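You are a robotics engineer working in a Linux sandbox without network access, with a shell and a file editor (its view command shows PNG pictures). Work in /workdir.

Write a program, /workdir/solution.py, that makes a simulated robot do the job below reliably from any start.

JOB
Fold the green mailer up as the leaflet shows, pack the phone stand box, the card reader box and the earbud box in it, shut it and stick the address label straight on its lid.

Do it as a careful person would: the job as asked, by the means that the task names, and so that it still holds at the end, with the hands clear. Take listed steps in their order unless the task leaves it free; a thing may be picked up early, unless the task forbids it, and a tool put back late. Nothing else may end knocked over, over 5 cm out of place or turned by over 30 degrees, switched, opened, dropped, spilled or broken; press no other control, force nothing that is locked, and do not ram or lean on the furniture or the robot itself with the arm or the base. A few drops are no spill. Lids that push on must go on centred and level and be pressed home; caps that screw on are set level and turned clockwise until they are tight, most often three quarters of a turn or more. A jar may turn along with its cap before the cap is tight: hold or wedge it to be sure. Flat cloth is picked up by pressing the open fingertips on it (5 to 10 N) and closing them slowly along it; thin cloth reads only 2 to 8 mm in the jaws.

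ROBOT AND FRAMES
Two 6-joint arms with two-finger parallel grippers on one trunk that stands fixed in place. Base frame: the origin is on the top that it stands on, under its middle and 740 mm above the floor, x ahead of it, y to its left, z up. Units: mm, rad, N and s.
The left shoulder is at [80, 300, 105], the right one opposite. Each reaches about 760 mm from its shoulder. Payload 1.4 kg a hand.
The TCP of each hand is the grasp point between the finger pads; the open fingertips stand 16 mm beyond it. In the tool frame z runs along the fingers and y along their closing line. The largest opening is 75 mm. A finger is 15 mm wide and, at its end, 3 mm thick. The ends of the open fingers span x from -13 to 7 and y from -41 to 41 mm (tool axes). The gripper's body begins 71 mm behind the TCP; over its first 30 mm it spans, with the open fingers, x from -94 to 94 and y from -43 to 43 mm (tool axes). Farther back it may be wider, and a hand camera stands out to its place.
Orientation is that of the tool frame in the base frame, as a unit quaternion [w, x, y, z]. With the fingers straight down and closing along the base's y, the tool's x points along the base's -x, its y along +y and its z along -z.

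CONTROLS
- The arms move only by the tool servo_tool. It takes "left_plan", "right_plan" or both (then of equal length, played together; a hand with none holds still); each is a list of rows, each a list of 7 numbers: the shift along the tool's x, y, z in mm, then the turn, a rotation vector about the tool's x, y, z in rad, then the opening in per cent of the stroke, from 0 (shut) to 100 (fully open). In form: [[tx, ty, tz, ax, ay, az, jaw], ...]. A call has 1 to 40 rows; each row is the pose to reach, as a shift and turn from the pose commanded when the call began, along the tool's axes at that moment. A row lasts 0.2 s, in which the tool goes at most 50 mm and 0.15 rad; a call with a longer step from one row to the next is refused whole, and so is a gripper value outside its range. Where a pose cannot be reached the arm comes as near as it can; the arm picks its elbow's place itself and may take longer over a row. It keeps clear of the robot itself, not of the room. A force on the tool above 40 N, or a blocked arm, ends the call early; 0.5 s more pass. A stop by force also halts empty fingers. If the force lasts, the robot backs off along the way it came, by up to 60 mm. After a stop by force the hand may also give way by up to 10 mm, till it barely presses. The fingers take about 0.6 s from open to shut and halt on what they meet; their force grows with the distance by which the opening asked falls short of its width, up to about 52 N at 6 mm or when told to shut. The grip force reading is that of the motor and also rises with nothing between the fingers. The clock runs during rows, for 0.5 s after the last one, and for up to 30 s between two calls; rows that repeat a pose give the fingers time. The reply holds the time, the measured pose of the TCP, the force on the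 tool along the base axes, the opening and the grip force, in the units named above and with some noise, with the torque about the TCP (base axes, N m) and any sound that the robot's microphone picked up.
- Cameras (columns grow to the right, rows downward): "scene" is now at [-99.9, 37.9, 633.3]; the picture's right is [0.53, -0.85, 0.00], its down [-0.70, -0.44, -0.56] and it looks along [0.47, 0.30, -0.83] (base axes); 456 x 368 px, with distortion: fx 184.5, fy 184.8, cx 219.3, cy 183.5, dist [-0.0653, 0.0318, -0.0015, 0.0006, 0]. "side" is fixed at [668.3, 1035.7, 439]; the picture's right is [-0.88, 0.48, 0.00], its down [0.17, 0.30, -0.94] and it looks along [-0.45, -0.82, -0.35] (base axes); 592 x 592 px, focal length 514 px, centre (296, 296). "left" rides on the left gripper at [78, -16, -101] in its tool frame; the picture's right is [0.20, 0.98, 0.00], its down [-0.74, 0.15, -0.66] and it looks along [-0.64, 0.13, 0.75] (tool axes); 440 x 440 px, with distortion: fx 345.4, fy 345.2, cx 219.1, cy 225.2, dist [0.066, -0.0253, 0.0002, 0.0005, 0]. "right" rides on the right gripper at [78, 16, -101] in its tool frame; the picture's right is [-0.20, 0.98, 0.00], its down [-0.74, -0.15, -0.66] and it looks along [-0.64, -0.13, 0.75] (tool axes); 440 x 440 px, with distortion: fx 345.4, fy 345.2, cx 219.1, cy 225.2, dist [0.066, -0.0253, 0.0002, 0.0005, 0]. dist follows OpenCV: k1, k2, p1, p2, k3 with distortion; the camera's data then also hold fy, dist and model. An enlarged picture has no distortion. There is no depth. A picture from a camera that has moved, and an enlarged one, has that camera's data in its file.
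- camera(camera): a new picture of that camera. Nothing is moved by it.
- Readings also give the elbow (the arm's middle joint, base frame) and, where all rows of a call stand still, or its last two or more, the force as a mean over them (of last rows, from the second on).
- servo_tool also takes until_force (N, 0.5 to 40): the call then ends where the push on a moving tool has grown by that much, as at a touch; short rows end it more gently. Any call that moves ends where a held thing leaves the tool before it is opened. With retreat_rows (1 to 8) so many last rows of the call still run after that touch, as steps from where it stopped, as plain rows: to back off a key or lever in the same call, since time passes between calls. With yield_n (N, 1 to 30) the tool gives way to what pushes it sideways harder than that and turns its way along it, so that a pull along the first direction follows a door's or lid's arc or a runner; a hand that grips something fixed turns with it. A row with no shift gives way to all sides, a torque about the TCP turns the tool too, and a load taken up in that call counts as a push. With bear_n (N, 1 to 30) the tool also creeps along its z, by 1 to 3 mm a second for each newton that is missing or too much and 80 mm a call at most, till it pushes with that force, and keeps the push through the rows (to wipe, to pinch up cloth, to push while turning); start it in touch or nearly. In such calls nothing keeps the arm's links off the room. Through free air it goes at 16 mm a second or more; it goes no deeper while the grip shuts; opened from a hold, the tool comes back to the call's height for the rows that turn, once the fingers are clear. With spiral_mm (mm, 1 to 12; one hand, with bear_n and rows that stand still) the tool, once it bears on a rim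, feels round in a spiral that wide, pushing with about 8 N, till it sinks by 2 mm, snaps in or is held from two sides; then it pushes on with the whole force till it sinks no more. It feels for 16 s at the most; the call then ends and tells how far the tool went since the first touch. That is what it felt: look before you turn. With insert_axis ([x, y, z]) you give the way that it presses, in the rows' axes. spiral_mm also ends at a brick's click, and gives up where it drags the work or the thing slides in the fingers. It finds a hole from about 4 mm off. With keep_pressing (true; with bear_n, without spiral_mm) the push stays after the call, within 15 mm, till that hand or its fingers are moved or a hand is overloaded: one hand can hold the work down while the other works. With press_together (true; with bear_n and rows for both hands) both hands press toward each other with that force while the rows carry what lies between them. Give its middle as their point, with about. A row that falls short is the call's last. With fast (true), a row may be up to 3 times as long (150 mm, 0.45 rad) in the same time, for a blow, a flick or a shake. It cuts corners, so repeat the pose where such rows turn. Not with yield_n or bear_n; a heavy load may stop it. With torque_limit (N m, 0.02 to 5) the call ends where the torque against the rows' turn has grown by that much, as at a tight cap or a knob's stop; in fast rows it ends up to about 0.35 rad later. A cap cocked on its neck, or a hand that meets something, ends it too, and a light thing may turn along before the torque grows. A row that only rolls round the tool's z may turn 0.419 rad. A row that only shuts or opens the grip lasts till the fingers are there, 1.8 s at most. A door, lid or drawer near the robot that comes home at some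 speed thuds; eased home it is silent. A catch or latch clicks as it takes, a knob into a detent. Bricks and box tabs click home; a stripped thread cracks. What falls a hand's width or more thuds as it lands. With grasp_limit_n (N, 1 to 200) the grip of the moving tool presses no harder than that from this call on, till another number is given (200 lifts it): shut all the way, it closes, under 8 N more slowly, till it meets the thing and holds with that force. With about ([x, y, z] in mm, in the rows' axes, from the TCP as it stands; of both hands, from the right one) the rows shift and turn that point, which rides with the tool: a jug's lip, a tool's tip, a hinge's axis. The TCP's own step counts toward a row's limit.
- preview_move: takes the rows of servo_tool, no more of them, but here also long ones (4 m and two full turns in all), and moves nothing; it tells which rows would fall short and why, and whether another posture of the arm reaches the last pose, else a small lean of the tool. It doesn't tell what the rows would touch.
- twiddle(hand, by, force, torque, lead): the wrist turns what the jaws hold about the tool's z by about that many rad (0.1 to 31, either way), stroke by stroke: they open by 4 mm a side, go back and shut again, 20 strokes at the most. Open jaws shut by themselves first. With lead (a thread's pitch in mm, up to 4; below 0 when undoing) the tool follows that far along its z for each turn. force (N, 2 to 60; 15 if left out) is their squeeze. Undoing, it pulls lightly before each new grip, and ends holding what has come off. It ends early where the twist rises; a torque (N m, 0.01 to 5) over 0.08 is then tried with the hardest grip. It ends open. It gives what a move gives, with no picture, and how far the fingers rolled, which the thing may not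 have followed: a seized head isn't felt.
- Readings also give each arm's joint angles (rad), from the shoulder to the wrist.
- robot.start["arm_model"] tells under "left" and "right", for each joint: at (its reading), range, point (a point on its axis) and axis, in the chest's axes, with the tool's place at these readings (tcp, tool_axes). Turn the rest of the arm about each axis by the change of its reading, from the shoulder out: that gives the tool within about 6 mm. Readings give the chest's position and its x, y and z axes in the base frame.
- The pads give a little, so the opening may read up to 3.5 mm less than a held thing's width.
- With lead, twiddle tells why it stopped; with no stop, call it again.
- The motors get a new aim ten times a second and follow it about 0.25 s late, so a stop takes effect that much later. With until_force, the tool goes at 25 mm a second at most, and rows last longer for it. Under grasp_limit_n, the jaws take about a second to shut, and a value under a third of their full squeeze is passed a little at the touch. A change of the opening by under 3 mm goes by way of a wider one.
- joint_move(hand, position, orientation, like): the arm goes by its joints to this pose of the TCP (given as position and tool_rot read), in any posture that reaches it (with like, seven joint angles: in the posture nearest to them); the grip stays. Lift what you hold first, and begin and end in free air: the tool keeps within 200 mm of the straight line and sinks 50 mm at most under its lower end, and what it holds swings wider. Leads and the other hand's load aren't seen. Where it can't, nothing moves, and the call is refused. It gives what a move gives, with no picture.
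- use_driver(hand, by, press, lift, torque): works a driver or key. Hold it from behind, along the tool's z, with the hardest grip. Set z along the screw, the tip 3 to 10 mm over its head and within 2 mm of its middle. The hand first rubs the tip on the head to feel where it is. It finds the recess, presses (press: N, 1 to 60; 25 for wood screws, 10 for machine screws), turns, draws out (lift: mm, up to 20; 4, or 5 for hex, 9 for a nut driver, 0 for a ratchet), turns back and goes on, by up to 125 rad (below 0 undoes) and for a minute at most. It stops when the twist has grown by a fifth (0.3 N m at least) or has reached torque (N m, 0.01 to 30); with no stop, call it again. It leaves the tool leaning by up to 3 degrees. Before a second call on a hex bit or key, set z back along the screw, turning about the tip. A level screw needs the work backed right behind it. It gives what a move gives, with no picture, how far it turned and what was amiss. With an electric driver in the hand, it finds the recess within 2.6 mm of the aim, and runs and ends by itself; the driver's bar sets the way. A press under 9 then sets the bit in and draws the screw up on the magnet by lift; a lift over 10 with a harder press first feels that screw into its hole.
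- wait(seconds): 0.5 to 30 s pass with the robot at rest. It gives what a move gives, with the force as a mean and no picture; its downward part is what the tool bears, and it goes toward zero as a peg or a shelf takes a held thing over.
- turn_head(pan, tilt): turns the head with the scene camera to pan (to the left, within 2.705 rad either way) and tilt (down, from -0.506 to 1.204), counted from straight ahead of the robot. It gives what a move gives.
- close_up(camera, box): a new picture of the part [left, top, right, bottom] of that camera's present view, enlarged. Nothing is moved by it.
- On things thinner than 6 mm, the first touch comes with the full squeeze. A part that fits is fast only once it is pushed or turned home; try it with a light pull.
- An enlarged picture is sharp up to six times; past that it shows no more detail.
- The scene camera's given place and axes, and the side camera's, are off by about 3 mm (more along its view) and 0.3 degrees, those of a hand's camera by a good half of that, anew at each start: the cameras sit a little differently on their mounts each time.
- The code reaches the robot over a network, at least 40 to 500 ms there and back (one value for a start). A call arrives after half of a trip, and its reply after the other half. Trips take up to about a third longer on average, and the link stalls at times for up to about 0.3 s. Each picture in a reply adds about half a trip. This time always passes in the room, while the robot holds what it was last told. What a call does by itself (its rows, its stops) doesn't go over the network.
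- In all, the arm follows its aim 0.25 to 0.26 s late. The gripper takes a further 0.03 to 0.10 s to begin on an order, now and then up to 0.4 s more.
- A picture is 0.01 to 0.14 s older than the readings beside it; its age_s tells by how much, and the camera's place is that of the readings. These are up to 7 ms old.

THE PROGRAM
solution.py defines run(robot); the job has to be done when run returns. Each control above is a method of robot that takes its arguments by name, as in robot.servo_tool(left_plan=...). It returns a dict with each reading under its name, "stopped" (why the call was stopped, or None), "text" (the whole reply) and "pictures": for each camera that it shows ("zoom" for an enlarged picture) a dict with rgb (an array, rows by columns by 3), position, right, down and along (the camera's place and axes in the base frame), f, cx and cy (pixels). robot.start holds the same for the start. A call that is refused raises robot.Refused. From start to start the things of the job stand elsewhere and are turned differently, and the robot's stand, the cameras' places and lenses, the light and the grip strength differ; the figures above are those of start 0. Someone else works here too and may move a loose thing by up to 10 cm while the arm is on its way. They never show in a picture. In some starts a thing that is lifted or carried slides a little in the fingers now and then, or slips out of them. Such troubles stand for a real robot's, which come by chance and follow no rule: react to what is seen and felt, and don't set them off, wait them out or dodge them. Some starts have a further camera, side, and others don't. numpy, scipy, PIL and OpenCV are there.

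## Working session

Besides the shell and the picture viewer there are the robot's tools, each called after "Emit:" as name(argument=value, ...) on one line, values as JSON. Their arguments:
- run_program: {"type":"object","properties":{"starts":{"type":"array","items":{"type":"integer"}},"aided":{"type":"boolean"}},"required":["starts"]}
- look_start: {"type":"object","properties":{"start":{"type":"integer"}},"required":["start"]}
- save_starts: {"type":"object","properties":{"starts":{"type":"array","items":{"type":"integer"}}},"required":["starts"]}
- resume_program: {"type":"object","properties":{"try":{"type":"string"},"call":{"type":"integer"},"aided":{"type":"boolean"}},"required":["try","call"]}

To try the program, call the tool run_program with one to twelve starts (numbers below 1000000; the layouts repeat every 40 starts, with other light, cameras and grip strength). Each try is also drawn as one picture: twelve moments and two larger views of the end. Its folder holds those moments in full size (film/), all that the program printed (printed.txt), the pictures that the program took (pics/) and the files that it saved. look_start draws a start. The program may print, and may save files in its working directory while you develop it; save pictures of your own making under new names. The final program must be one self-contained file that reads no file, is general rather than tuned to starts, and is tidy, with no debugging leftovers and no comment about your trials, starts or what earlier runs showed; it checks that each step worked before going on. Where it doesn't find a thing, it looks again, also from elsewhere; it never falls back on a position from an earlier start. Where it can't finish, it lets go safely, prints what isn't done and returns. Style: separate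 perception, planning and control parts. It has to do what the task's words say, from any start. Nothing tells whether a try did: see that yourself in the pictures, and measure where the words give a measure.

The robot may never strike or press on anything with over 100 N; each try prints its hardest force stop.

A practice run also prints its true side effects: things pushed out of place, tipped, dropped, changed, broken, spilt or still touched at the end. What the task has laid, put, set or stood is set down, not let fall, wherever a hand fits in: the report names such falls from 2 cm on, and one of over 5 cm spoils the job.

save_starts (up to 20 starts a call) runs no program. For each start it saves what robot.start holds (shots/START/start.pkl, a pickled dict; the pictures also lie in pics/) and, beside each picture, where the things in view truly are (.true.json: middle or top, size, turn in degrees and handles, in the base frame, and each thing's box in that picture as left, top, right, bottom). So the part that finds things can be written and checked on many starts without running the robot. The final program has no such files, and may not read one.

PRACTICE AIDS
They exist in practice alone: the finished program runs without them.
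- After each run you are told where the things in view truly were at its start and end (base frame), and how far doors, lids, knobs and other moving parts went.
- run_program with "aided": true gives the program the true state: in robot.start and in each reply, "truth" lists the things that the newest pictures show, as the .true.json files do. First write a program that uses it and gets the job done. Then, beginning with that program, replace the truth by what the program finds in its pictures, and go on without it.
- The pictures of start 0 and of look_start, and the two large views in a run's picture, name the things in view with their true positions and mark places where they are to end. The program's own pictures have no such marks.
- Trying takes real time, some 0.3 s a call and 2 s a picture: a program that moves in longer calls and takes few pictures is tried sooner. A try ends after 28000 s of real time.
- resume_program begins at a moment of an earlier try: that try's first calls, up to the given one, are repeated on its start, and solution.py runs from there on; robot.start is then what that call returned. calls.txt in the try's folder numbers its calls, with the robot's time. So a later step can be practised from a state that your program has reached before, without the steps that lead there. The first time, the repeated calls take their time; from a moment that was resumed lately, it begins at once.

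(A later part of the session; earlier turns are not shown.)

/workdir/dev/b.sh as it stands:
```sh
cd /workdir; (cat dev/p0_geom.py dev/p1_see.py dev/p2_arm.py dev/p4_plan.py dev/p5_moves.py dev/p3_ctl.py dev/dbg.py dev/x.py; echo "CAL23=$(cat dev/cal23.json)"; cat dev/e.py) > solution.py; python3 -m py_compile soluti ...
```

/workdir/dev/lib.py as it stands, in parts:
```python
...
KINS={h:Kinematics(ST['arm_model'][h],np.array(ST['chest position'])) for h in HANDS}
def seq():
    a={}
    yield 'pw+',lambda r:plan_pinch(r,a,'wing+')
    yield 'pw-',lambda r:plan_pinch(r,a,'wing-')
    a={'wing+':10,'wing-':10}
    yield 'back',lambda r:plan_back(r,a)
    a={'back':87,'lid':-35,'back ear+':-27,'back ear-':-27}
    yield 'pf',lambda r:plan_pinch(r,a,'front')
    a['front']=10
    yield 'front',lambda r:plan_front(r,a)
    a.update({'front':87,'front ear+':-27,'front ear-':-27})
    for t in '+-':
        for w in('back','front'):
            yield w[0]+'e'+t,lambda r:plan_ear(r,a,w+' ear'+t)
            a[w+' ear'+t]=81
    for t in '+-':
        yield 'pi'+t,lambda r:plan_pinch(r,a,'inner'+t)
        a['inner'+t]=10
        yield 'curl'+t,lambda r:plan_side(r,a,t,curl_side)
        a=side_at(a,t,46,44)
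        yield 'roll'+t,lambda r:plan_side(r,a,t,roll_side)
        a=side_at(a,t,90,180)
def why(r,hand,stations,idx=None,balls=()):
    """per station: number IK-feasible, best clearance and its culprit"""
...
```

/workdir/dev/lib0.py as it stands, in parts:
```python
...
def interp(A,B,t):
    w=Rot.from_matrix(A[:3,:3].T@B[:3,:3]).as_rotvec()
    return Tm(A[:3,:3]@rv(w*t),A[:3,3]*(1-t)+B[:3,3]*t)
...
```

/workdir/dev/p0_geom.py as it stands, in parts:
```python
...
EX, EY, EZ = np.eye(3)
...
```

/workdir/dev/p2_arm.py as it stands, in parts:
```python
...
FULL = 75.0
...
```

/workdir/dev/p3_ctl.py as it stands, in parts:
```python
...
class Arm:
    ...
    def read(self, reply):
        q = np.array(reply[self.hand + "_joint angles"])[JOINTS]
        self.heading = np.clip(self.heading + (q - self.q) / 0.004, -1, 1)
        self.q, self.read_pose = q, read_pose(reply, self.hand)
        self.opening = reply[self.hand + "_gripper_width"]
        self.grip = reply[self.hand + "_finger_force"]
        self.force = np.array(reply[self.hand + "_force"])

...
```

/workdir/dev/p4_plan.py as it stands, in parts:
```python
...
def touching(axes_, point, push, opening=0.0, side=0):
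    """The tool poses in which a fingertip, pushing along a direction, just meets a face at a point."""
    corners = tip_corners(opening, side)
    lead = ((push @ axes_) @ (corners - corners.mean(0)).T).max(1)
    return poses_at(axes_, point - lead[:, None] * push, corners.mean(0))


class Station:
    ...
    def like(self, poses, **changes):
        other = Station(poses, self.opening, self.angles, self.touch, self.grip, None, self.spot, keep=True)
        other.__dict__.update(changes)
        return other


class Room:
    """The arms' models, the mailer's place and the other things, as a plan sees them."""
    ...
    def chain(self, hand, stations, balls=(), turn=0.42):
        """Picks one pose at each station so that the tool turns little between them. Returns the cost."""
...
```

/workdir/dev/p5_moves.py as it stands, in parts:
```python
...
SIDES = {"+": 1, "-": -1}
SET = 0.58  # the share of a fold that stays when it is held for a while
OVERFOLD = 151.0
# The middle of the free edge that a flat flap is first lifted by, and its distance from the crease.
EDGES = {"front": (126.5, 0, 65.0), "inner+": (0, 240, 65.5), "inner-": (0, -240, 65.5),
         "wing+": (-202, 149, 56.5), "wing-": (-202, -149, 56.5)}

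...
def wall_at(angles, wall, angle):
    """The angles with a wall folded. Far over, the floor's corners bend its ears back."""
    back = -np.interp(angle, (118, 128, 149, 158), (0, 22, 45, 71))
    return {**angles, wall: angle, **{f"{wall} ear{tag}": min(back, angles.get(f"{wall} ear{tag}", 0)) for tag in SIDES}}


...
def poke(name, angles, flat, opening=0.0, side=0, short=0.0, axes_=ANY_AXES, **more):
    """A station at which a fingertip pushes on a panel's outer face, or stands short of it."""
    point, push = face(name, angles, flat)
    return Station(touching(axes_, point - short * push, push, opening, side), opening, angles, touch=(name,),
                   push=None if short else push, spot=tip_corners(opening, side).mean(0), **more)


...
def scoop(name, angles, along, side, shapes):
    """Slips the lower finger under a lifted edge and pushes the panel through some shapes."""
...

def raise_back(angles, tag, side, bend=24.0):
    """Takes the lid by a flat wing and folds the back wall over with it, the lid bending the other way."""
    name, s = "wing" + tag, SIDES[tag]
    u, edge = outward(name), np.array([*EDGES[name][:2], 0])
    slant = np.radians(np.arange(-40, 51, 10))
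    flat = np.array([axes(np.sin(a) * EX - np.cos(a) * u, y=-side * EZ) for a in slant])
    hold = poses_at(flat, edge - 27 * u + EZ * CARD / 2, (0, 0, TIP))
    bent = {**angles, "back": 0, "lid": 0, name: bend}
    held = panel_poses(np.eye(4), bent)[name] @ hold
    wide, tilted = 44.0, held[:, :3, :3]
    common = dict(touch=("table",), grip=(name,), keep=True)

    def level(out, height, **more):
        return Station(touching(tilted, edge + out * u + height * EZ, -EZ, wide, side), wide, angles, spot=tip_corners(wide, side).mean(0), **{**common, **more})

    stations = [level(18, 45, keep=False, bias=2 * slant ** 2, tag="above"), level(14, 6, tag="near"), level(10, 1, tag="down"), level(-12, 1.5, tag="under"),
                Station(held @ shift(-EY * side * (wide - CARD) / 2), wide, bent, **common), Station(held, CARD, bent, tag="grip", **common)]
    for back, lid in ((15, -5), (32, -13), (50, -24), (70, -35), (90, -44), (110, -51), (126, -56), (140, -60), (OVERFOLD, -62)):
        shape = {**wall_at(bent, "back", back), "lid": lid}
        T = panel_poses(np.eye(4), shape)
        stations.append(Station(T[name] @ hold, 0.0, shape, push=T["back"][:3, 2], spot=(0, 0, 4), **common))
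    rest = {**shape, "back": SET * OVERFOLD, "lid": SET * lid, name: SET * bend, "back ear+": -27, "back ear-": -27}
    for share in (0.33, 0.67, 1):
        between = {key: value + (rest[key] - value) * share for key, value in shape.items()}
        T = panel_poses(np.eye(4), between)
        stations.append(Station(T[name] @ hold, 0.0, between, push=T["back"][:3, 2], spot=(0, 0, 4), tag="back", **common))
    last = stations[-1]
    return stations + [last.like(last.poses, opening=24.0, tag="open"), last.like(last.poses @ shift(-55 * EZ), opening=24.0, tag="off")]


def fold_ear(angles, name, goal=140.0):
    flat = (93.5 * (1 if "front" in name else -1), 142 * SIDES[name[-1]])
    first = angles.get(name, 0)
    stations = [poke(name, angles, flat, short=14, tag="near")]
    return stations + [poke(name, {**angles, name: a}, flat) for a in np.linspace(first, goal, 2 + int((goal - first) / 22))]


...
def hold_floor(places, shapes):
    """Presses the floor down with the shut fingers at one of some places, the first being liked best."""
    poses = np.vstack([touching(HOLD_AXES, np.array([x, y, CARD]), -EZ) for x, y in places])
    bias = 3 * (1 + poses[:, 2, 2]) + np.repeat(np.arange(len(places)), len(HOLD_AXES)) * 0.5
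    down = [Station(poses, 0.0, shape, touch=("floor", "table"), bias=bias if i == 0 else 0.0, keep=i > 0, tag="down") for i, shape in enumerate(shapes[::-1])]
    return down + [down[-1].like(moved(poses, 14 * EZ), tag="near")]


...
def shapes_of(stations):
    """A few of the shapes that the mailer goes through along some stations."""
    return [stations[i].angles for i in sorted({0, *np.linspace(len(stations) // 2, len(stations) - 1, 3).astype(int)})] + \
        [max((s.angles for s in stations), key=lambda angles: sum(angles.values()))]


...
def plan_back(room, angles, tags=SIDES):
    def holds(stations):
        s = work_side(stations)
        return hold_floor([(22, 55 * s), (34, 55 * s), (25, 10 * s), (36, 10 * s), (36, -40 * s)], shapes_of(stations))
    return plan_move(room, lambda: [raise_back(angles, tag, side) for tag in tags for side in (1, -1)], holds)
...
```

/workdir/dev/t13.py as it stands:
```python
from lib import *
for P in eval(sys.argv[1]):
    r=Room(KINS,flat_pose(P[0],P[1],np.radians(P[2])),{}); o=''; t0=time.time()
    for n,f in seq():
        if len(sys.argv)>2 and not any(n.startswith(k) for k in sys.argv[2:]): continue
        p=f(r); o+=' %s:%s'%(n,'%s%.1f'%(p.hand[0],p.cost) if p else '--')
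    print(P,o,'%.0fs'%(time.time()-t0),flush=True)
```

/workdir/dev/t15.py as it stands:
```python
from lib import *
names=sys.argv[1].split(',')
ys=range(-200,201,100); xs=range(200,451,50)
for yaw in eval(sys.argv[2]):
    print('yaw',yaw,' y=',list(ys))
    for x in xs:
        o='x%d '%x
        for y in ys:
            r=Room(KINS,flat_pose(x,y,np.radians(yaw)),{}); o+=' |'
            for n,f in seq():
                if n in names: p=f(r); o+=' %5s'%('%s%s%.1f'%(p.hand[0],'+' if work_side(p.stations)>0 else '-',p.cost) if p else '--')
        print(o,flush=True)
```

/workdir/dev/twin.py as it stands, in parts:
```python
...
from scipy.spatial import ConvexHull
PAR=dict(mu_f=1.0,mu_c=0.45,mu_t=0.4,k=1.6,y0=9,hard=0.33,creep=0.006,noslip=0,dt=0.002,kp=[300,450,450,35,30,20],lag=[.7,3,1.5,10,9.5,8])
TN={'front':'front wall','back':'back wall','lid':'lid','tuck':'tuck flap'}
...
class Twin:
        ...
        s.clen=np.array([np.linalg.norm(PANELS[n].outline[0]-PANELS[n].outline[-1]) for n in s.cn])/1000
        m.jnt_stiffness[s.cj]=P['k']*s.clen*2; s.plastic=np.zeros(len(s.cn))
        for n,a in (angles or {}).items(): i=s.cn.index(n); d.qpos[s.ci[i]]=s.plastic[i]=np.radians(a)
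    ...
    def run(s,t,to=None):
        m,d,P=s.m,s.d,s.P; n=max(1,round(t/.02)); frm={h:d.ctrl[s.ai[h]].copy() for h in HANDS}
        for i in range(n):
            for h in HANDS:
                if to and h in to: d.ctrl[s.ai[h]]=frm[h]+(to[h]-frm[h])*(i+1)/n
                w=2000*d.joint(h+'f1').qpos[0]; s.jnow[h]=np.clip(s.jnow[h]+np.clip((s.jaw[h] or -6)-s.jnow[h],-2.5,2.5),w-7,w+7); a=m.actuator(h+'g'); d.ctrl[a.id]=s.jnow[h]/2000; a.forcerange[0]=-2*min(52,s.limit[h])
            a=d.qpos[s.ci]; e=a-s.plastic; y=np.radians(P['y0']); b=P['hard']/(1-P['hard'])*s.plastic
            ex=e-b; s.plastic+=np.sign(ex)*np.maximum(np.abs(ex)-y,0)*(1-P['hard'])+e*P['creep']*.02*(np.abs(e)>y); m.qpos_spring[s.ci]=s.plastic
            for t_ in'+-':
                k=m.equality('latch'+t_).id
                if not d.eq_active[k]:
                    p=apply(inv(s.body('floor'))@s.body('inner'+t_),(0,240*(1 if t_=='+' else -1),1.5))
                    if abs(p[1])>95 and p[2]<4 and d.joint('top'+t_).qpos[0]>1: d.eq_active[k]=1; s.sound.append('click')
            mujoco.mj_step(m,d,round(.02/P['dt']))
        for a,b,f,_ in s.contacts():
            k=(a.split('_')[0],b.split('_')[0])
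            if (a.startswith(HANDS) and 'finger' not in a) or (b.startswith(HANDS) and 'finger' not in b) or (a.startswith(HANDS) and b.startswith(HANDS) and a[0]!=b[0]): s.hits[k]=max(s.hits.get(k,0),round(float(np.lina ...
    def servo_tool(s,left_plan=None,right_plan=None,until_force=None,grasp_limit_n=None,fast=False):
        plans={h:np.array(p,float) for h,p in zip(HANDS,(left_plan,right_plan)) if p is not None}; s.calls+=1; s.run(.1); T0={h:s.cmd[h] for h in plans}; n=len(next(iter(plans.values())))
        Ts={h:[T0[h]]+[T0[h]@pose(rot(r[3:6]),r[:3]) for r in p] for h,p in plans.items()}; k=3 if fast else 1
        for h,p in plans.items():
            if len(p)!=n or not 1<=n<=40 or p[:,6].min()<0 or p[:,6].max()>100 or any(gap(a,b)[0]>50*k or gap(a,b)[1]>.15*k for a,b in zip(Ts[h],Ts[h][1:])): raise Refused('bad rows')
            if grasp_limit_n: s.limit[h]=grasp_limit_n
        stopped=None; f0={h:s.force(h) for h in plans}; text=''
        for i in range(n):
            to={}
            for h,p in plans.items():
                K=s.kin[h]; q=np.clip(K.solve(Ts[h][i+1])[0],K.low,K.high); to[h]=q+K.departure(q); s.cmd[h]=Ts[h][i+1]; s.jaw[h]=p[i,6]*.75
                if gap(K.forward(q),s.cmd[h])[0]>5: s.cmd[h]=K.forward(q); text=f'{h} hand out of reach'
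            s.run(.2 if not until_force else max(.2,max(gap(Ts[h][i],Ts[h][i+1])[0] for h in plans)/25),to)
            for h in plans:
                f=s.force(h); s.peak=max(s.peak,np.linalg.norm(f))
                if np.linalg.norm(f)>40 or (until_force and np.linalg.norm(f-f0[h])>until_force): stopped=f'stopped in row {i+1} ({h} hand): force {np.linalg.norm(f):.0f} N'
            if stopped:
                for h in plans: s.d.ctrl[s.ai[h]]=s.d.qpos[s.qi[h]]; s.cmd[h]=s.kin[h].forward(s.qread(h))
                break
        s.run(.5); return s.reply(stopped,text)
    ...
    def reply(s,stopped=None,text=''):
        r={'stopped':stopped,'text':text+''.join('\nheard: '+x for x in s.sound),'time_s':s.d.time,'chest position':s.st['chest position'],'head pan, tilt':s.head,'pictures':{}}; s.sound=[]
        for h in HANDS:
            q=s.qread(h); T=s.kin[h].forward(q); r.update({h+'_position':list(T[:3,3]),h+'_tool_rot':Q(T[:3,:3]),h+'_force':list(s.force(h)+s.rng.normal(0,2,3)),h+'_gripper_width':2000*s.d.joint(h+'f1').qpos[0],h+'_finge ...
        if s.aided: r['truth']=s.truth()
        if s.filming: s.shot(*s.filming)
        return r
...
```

Emit:
resume_program(try="023_start23", call=94, aided=true)

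```text
start 23: the program ran to its end; ended at 327 s after 24 calls; force stops 0; side effects: order is still touched; picture: runs/030_start23/film.png
truly, at the start (base frame, mm): green mailer middle [259.0, 95.0, 2.0], turned 86.0 degrees; phone stand box middle [284.0, -264.0, 9.0], turned 64.0 degrees; green mailer inside top [255.0, 95.0, 3.0], turned 86.0 degrees; card reader box middle [3.0, -109.0, 9.0], turned 95.0 degrees; earbud box middle [328.0, -152.0, 10.0], turned -24.0 degrees; address label middle [266.0, 519.0, 75.0], turned 106.0 degrees; green mailer right front ear middle [360.0, 216.0, 2.0], turned to -0.0 degrees (shut 90.0, open 0.0); green mailer right inner wall middle [272.0, 301.0, 2.0], turned to 0.0 degrees (shut 90.0, open 0.0); green mailer right wall top middle [270.0, 266.0, 2.0], turned to 0.0 degrees (shut 90.0, open 0.0); green mailer right outer wall middle [268.0, 230.0, 2.0], turned to 0.0 degrees (shut 90.0, open 0.0); green mailer front wall middle [352.0, 89.0, 2.0], turned to 0.0 degrees (shut 90.0, open 0.0); green mailer right back ear middle [175.0, 228.0, 2.0], turned to 0.0 degrees (shut 90.0, open 0.0); green mailer left inner wall middle [246.0, -112.0, 2.0], turned to 0.0 degrees (shut 90.0, open 0.0); label feeder middle [230.0, 509.0, 38.0], turned 106.0 degrees; green mailer left front ear middle [343.0, -38.0, 2.0], turned to -0.0 degrees (shut 90.0, open 0.0); green mailer left wall top middle [248.0, -77.0, 2.0], turned to 0.0 degrees (shut 90.0, open 0.0)
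truly, at the end (base frame, mm): green mailer middle [219.0, 79.0, 2.0], turned 69.0 degrees; phone stand box middle [284.0, -264.0, 9.0], turned 64.0 degrees; green mailer inside top [215.0, 81.0, 3.0], turned 69.0 degrees; card reader box middle [3.0, -109.0, 9.0], turned 95.0 degrees; address label middle [266.0, 519.0, 75.0], turned 106.0 degrees; green mailer right outer wall middle [267.0, 207.0, 2.0], turned to 0.0 degrees (shut 90.0, open 0.0); green mailer right back ear middle [177.0, 231.0, 2.0], turned to 0.2 degrees (shut 90.0, open 0.0); green mailer left front ear middle [260.0, -72.0, 9.0], turned to 0.0 degrees (shut 90.0, open 0.0); green mailer right wall top middle [279.0, 240.0, 2.0], turned to -0.0 degrees (shut 90.0, open 0.0); green mailer front wall middle [306.0, 47.0, 9.0], turned to 13.2 degrees (shut 90.0, open 0.0); green mailer left outer wall middle [171.0, -48.0, 2.0], turned to 0.0 degrees (shut 90.0, open 0.0); green mailer back wall middle [131.0, 112.0, 2.0], turned to 0.0 degrees (shut 90.0, open 0.0); green mailer right front ear middle [350.0, 166.0, 9.0], turned to 0.0 degrees (shut 90.0, open 0.0); green mailer left wall top middle [158.0, -82.0, 2.0], turned to -0.0 degrees (shut 90.0, open 0.0); green mailer right inner wall middle [292.0, 273.0, 2.0], turned to -0.0 degrees (shut 90.0, open 0.0); green mailer left inner wall middle [146.0, -115.0, 2.0], turned to -0.0 degrees (shut 90.0, open 0.0)
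truly, parts that move: green mailer right front ear turns from 90 (shut) to 0 (open) degrees: -0 at the start, -0 to -0 on the way, 0 at the end; green mailer right inner wall turns from 90 (shut) to 0 (open) degrees: 0 at the start, 0 to 0 on the way, -0 at the end; green mailer right wall top turns from 90 (shut) to 0 (open) degrees: 0 at the start, 0 to 0 on the way, -0 at the end; green mailer right outer wall turns from 90 (shut) to 0 (open) degrees: 0 at the start, 0 to 0.1 on the way, 0 at the end; green mailer front wall turns from 90 (shut) to 0 (open) degrees: 0 at the start, 0 to 84.2 on the way, 13.2 at the end; green mailer right back ear turns from 90 (shut) to 0 (open) degrees: 0 at the start, 0 to 0.2 on the way, 0.2 at the end; green mailer left inner wall turns from 90 (shut) to 0 (open) degrees: 0 at the start, 0 to 0 on the way, -0 at the end; green mailer left front ear turns from 90 (shut) to 0 (open) degrees: -0 at the start, -0 to -0 on the way, 0 at the end
84.2
rest 48.2
STOP right hand out of reach, approached as far as the arm can: row 15 (row 15: joint 6 at its end (1 is at the shoulder); short by 8.0 mm and 0.035 rad)
pushed 38.0 38.0 rest 38.0
pushed 20.2 19.8 rest 32.3
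pushed 0.0 0.0 rest 12.4
```

```bash
cd /workdir/dev
cp p5_moves.py p5_old.py; python3 - <<'E'
import re
s=open('p5_moves.py').read()
a=s.index('def raise_back'); b=s.index('def fold_ear')
s=s[:a]+'''def raise_back(angles, tag, side):
    """Slides the lower finger in under an ear and on under the back wall, and folds the wall over with it."""
    ear, s = "back ear" + tag, SIDES[tag]
    stations = scoop(ear, angles, -12 * s, side, [])
    low, contact = stations[0].poses[:, :3, :3], (-108, 82 * s)
    deep = {**angles, "back": 10, ear: 30}
    stations.append(stations[-1].like(touching(low, np.array([*contact, 1.5]), -EZ, FULL, side), angles=deep, grip=(ear, "back"), push=-s * EY, tag="deep"))
    for a in (24, 40, 58, 76, 94, 110, 125, 138, OVERFOLD):
        shape = {**wall_at(angles, "back", a), "lid": min(0, 0.8 * (108 - a))}
        shape[ear] = np.interp(a, (40, 90, 100), (45, 25, 0)) if a < 100 else shape[ear]
        stations.append(poke("back", shape, contact, FULL, side, grip=("back", ear) if a < 30 else ()))
    return stations


'''+s[b:]
s=s.replace('''"wing+": (-202, 149, 56.5), "wing-": (-202, -149, 56.5)}''','''"back ear+": (-88, 158.5, 58.5), "back ear-": (-88, -158.5, 58.5)}''')
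s=s.replace('''SET = 0.58  # the share of a fold that stays when it is held for a while\n''','')
s=s.replace('''hold_floor([(22, 55 * s), (34, 55 * s), (25, 10 * s), (36, 10 * s), (36, -40 * s)], shapes_of(stations))''','''hold_floor([(20, 20 * s), (20, -20 * s), (30, 20 * s), (30, -20 * s), (30, -55 * s)], shapes_of(stations))''')
open('p5_moves.py','w').write(s)
s=open('lib.py').read()
s=s.replace("'wing+')","'back ear+')").replace("'wing-')","'back ear-')").replace("{'wing+':10,'wing-':10}","{'back ear+':7,'back ear-':7}").replace("'back':87,'lid':-35","'back':90,'lid':-12").replace("'front':87","'front':90").replace("=81","=86")
open('lib.py','w').write(s)
s=open('twin.py').read()
s=s.replace("k=1.6,y0=9,hard=0.33,creep=0.006","k=1.7,y0=17,f=5,h0=.85,h1=.55,tau=7")
s=s.replace("m.jnt_stiffness[s.cj]=P['k']*s.clen*2;","m.jnt_stiffness[s.cj]=P['k']*s.clen; s.cd=m.jnt_dofadr[s.cj]; m.dof_frictionloss[s.cd]=P['k']*s.clen*np.radians(P['f']); m.dof_solref[s.cd]=[.004,1]; m.dof_solimp[s.cd,:2]=.9999;")
a=s.index("            a=d.qpos[s.ci]; e=a-s.plastic"); b=s.index("            for t_ in'+-'")
s=s[:a]+'''            a=d.qpos[s.ci]; r=s.plastic; sg=np.sign(a-r); y=np.radians(P['y0']); x=a*sg-y; r=r*sg
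            r=np.maximum(r,np.where(x>0,x/(1+P['h0']),x)); r+=np.maximum(np.where(x>0,x/(1+P['h1']),x)-r,0)*.02/P['tau']; s.plastic=np.where(sg==0,s.plastic,r*sg); m.qpos_spring[s.ci]=s.plastic
'''+s[b:]
s=s.replace("""    def servo_tool(s,""","""    def state(s): return s.d.qpos.copy(),s.plastic.copy(),s.d.ctrl.copy(),dict(s.cmd),dict(s.jaw),s.d.eq_active.copy()
    def load(s,x): s.d.qpos[:],s.plastic,s.d.ctrl[:],s.cmd,s.jaw,s.d.eq_active[:]=x; s.jnow=dict(s.jaw); s.run(.2); s.start.update(s.reply())
    def servo_tool(s,""")
open('twin.py','w').write(s)
E
export MALLOC_TRIM_THRESHOLD_=1000000000 MALLOC_MMAP_THRESHOLD_=1000000000; time python3 t15.py back "[0,30,-30]"; python3 - <<'E'
import sys; sys.path.insert(0,'/workdir/dev')
from lib import *
L=pickle.load(open('/workdir/runs/030_start23/stiff.pkl','rb')); K=KINS['left']
for qa,q,F,Mo in L:
    T,pl,tu=K.chain(q); J=np.c_[np.cross(tu,(T[:3,3]-pl)/1000),tu].T; print(F,-J.T@np.r_[F,Mo],(qa-q)*1000, -J.T@np.r_[F,Mo]/(qa-q))
E
```

```text
yaw 0  y= [-200, -100, 0, 100, 200]
x200  |    -- |    -- |    -- |    -- |    --
x250  |    -- |    -- |    -- |    -- |    --
x300  |    -- |    -- |    -- |    -- |    --
x350  |    -- |    -- |    -- |    -- |    --
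x400  |    -- |    -- |    -- |    -- |    --
x450  |    -- |    -- |    -- |    -- |    --
yaw 30  y= [-200, -100, 0, 100, 200]
x200  |    -- |    -- |    -- |    -- |    --
x250  |    -- |    -- |    -- |    -- |    --
x300  |    -- |    -- |    -- |    -- |    --
x350  |    -- |    -- |    -- |    -- |    --
x400  |    -- |    -- |    -- |    -- |    --
x450  |    -- |    -- |    -- |    -- |    --
yaw -30  y= [-200, -100, 0, 100, 200]
x200  |    -- |    -- |    -- |    -- |    --
x250  |    -- |    -- |    -- |    -- |    --
x300  |    -- |    -- |    -- |    -- |    --
x350  |    -- |    -- |    -- |    -- |    --
x400  |    -- |    -- |    -- |    -- |    --
x450  |    -- |    -- |    -- |    -- |    --
[-2.1  0.6 12.5] [-0.27  1.76  2.3  -0.18  1.34 -0.4 ] [ -1.    -2.08  -0.99 -10.45   9.    -6.01] [  266.15  -848.17 -2321.95    17.05   148.79    66.97]
[-6.9  3.9 16.4] [-0.39  1.96  1.26 -1.33  1.59 -0.43] [ -5.64   2.27   0.83 -56.18   5.1  -14.94] [  69.45  862.2  1526.37   23.7   310.87   28.53]
[ 0.9  7.5 19. ] [ 1.15  2.92  4.37  0.33  1.   -0.28] [  4.58 -10.8   10.64  13.04  20.26   6.9 ] [ 250.88 -269.95  410.39   25.27   49.21  -40.86]
[-5.3 -4.4  9. ] [-1.4   1.13  0.9  -0.58  1.77 -0.51] [ -9.2    0.08   0.93  13.45   9.94 -29.51] [  152.51 13478.17   966.95   -42.98   177.92    17.37]
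[-2.6 11.9 24.1] [ 1.32  3.48  3.91 -0.59  1.07 -0.21] [  3.27  -2.29   8.9  -39.48   1.62  16.84] [  403.16 -1520.65   439.24    14.96   661.6    -12.43]
[-1.3  1.7 19.7] [ 0.13  2.98  4.21  0.14  1.71 -0.67] [ -0.7    4.8    3.33   6.55  15.5  -31.  ] [-190.67  621.28 1264.47   21.87  110.5    21.7 ]
[-0.1 -3.3  1.2] [-0.57  0.27  0.59  0.22  0.66 -0.19] [ -3.7   -9.53  -5.52  23.55 -37.5   -1.  ] [ 154.92  -28.05 -106.39    9.3   -17.71  194.04]
[ 0.2 -1.1 -1.3] [-0.12 -0.16 -0.15  0.08  0.13 -0.07] [ -7.7  -11.2   -7.14  23.78 -63.5    4.  ] [ 15.88  14.4   21.48   3.42  -1.98 -16.68]
real	0m28.407s
user	0m27.974s
sys	0m0.208s
```

```bash
cd /workdir; ls dev; wc -l dev/*.py
```

```text
b.sh
cal23.json
dbg.py
e.py
fits.pkl
lay.py
lib.py
lib0.py
m.sh
mont.py
p0_geom.py
p1_see.py
p2_arm.py
p2_old.py
p3_ctl.py
p4_plan.py
p5_moves.py
p5_old.py
t1.py
t10.py
t11.py
t12.py
t13.py
t14.py
t15.py
t2.py
t3.py
t4.py
t5.py
t6.py
t7.py
t8.py
t9.py
tw.py
twin.py
x.py
    28 dev/dbg.py
    23 dev/e.py
    28 dev/lay.py
    37 dev/lib.py
   128 dev/lib0.py
    12 dev/mont.py
   157 dev/p0_geom.py
   173 dev/p1_see.py
   112 dev/p2_arm.py
    86 dev/p2_old.py
   162 dev/p3_ctl.py
   297 dev/p4_plan.py
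   235 dev/p5_moves.py
   252 dev/p5_old.py
    30 dev/t1.py
    11 dev/t10.py
    13 dev/t11.py
    11 dev/t12.py
     7 dev/t13.py
     8 dev/t14.py
    12 dev/t15.py
    19 dev/t2.py
    19 dev/t3.py
    16 dev/t4.py
    38 dev/t5.py
    40 dev/t6.py
    16 dev/t7.py
    13 dev/t8.py
    11 dev/t9.py
    10 dev/tw.py
   214 dev/twin.py
    40 dev/x.py
  2258 total
```

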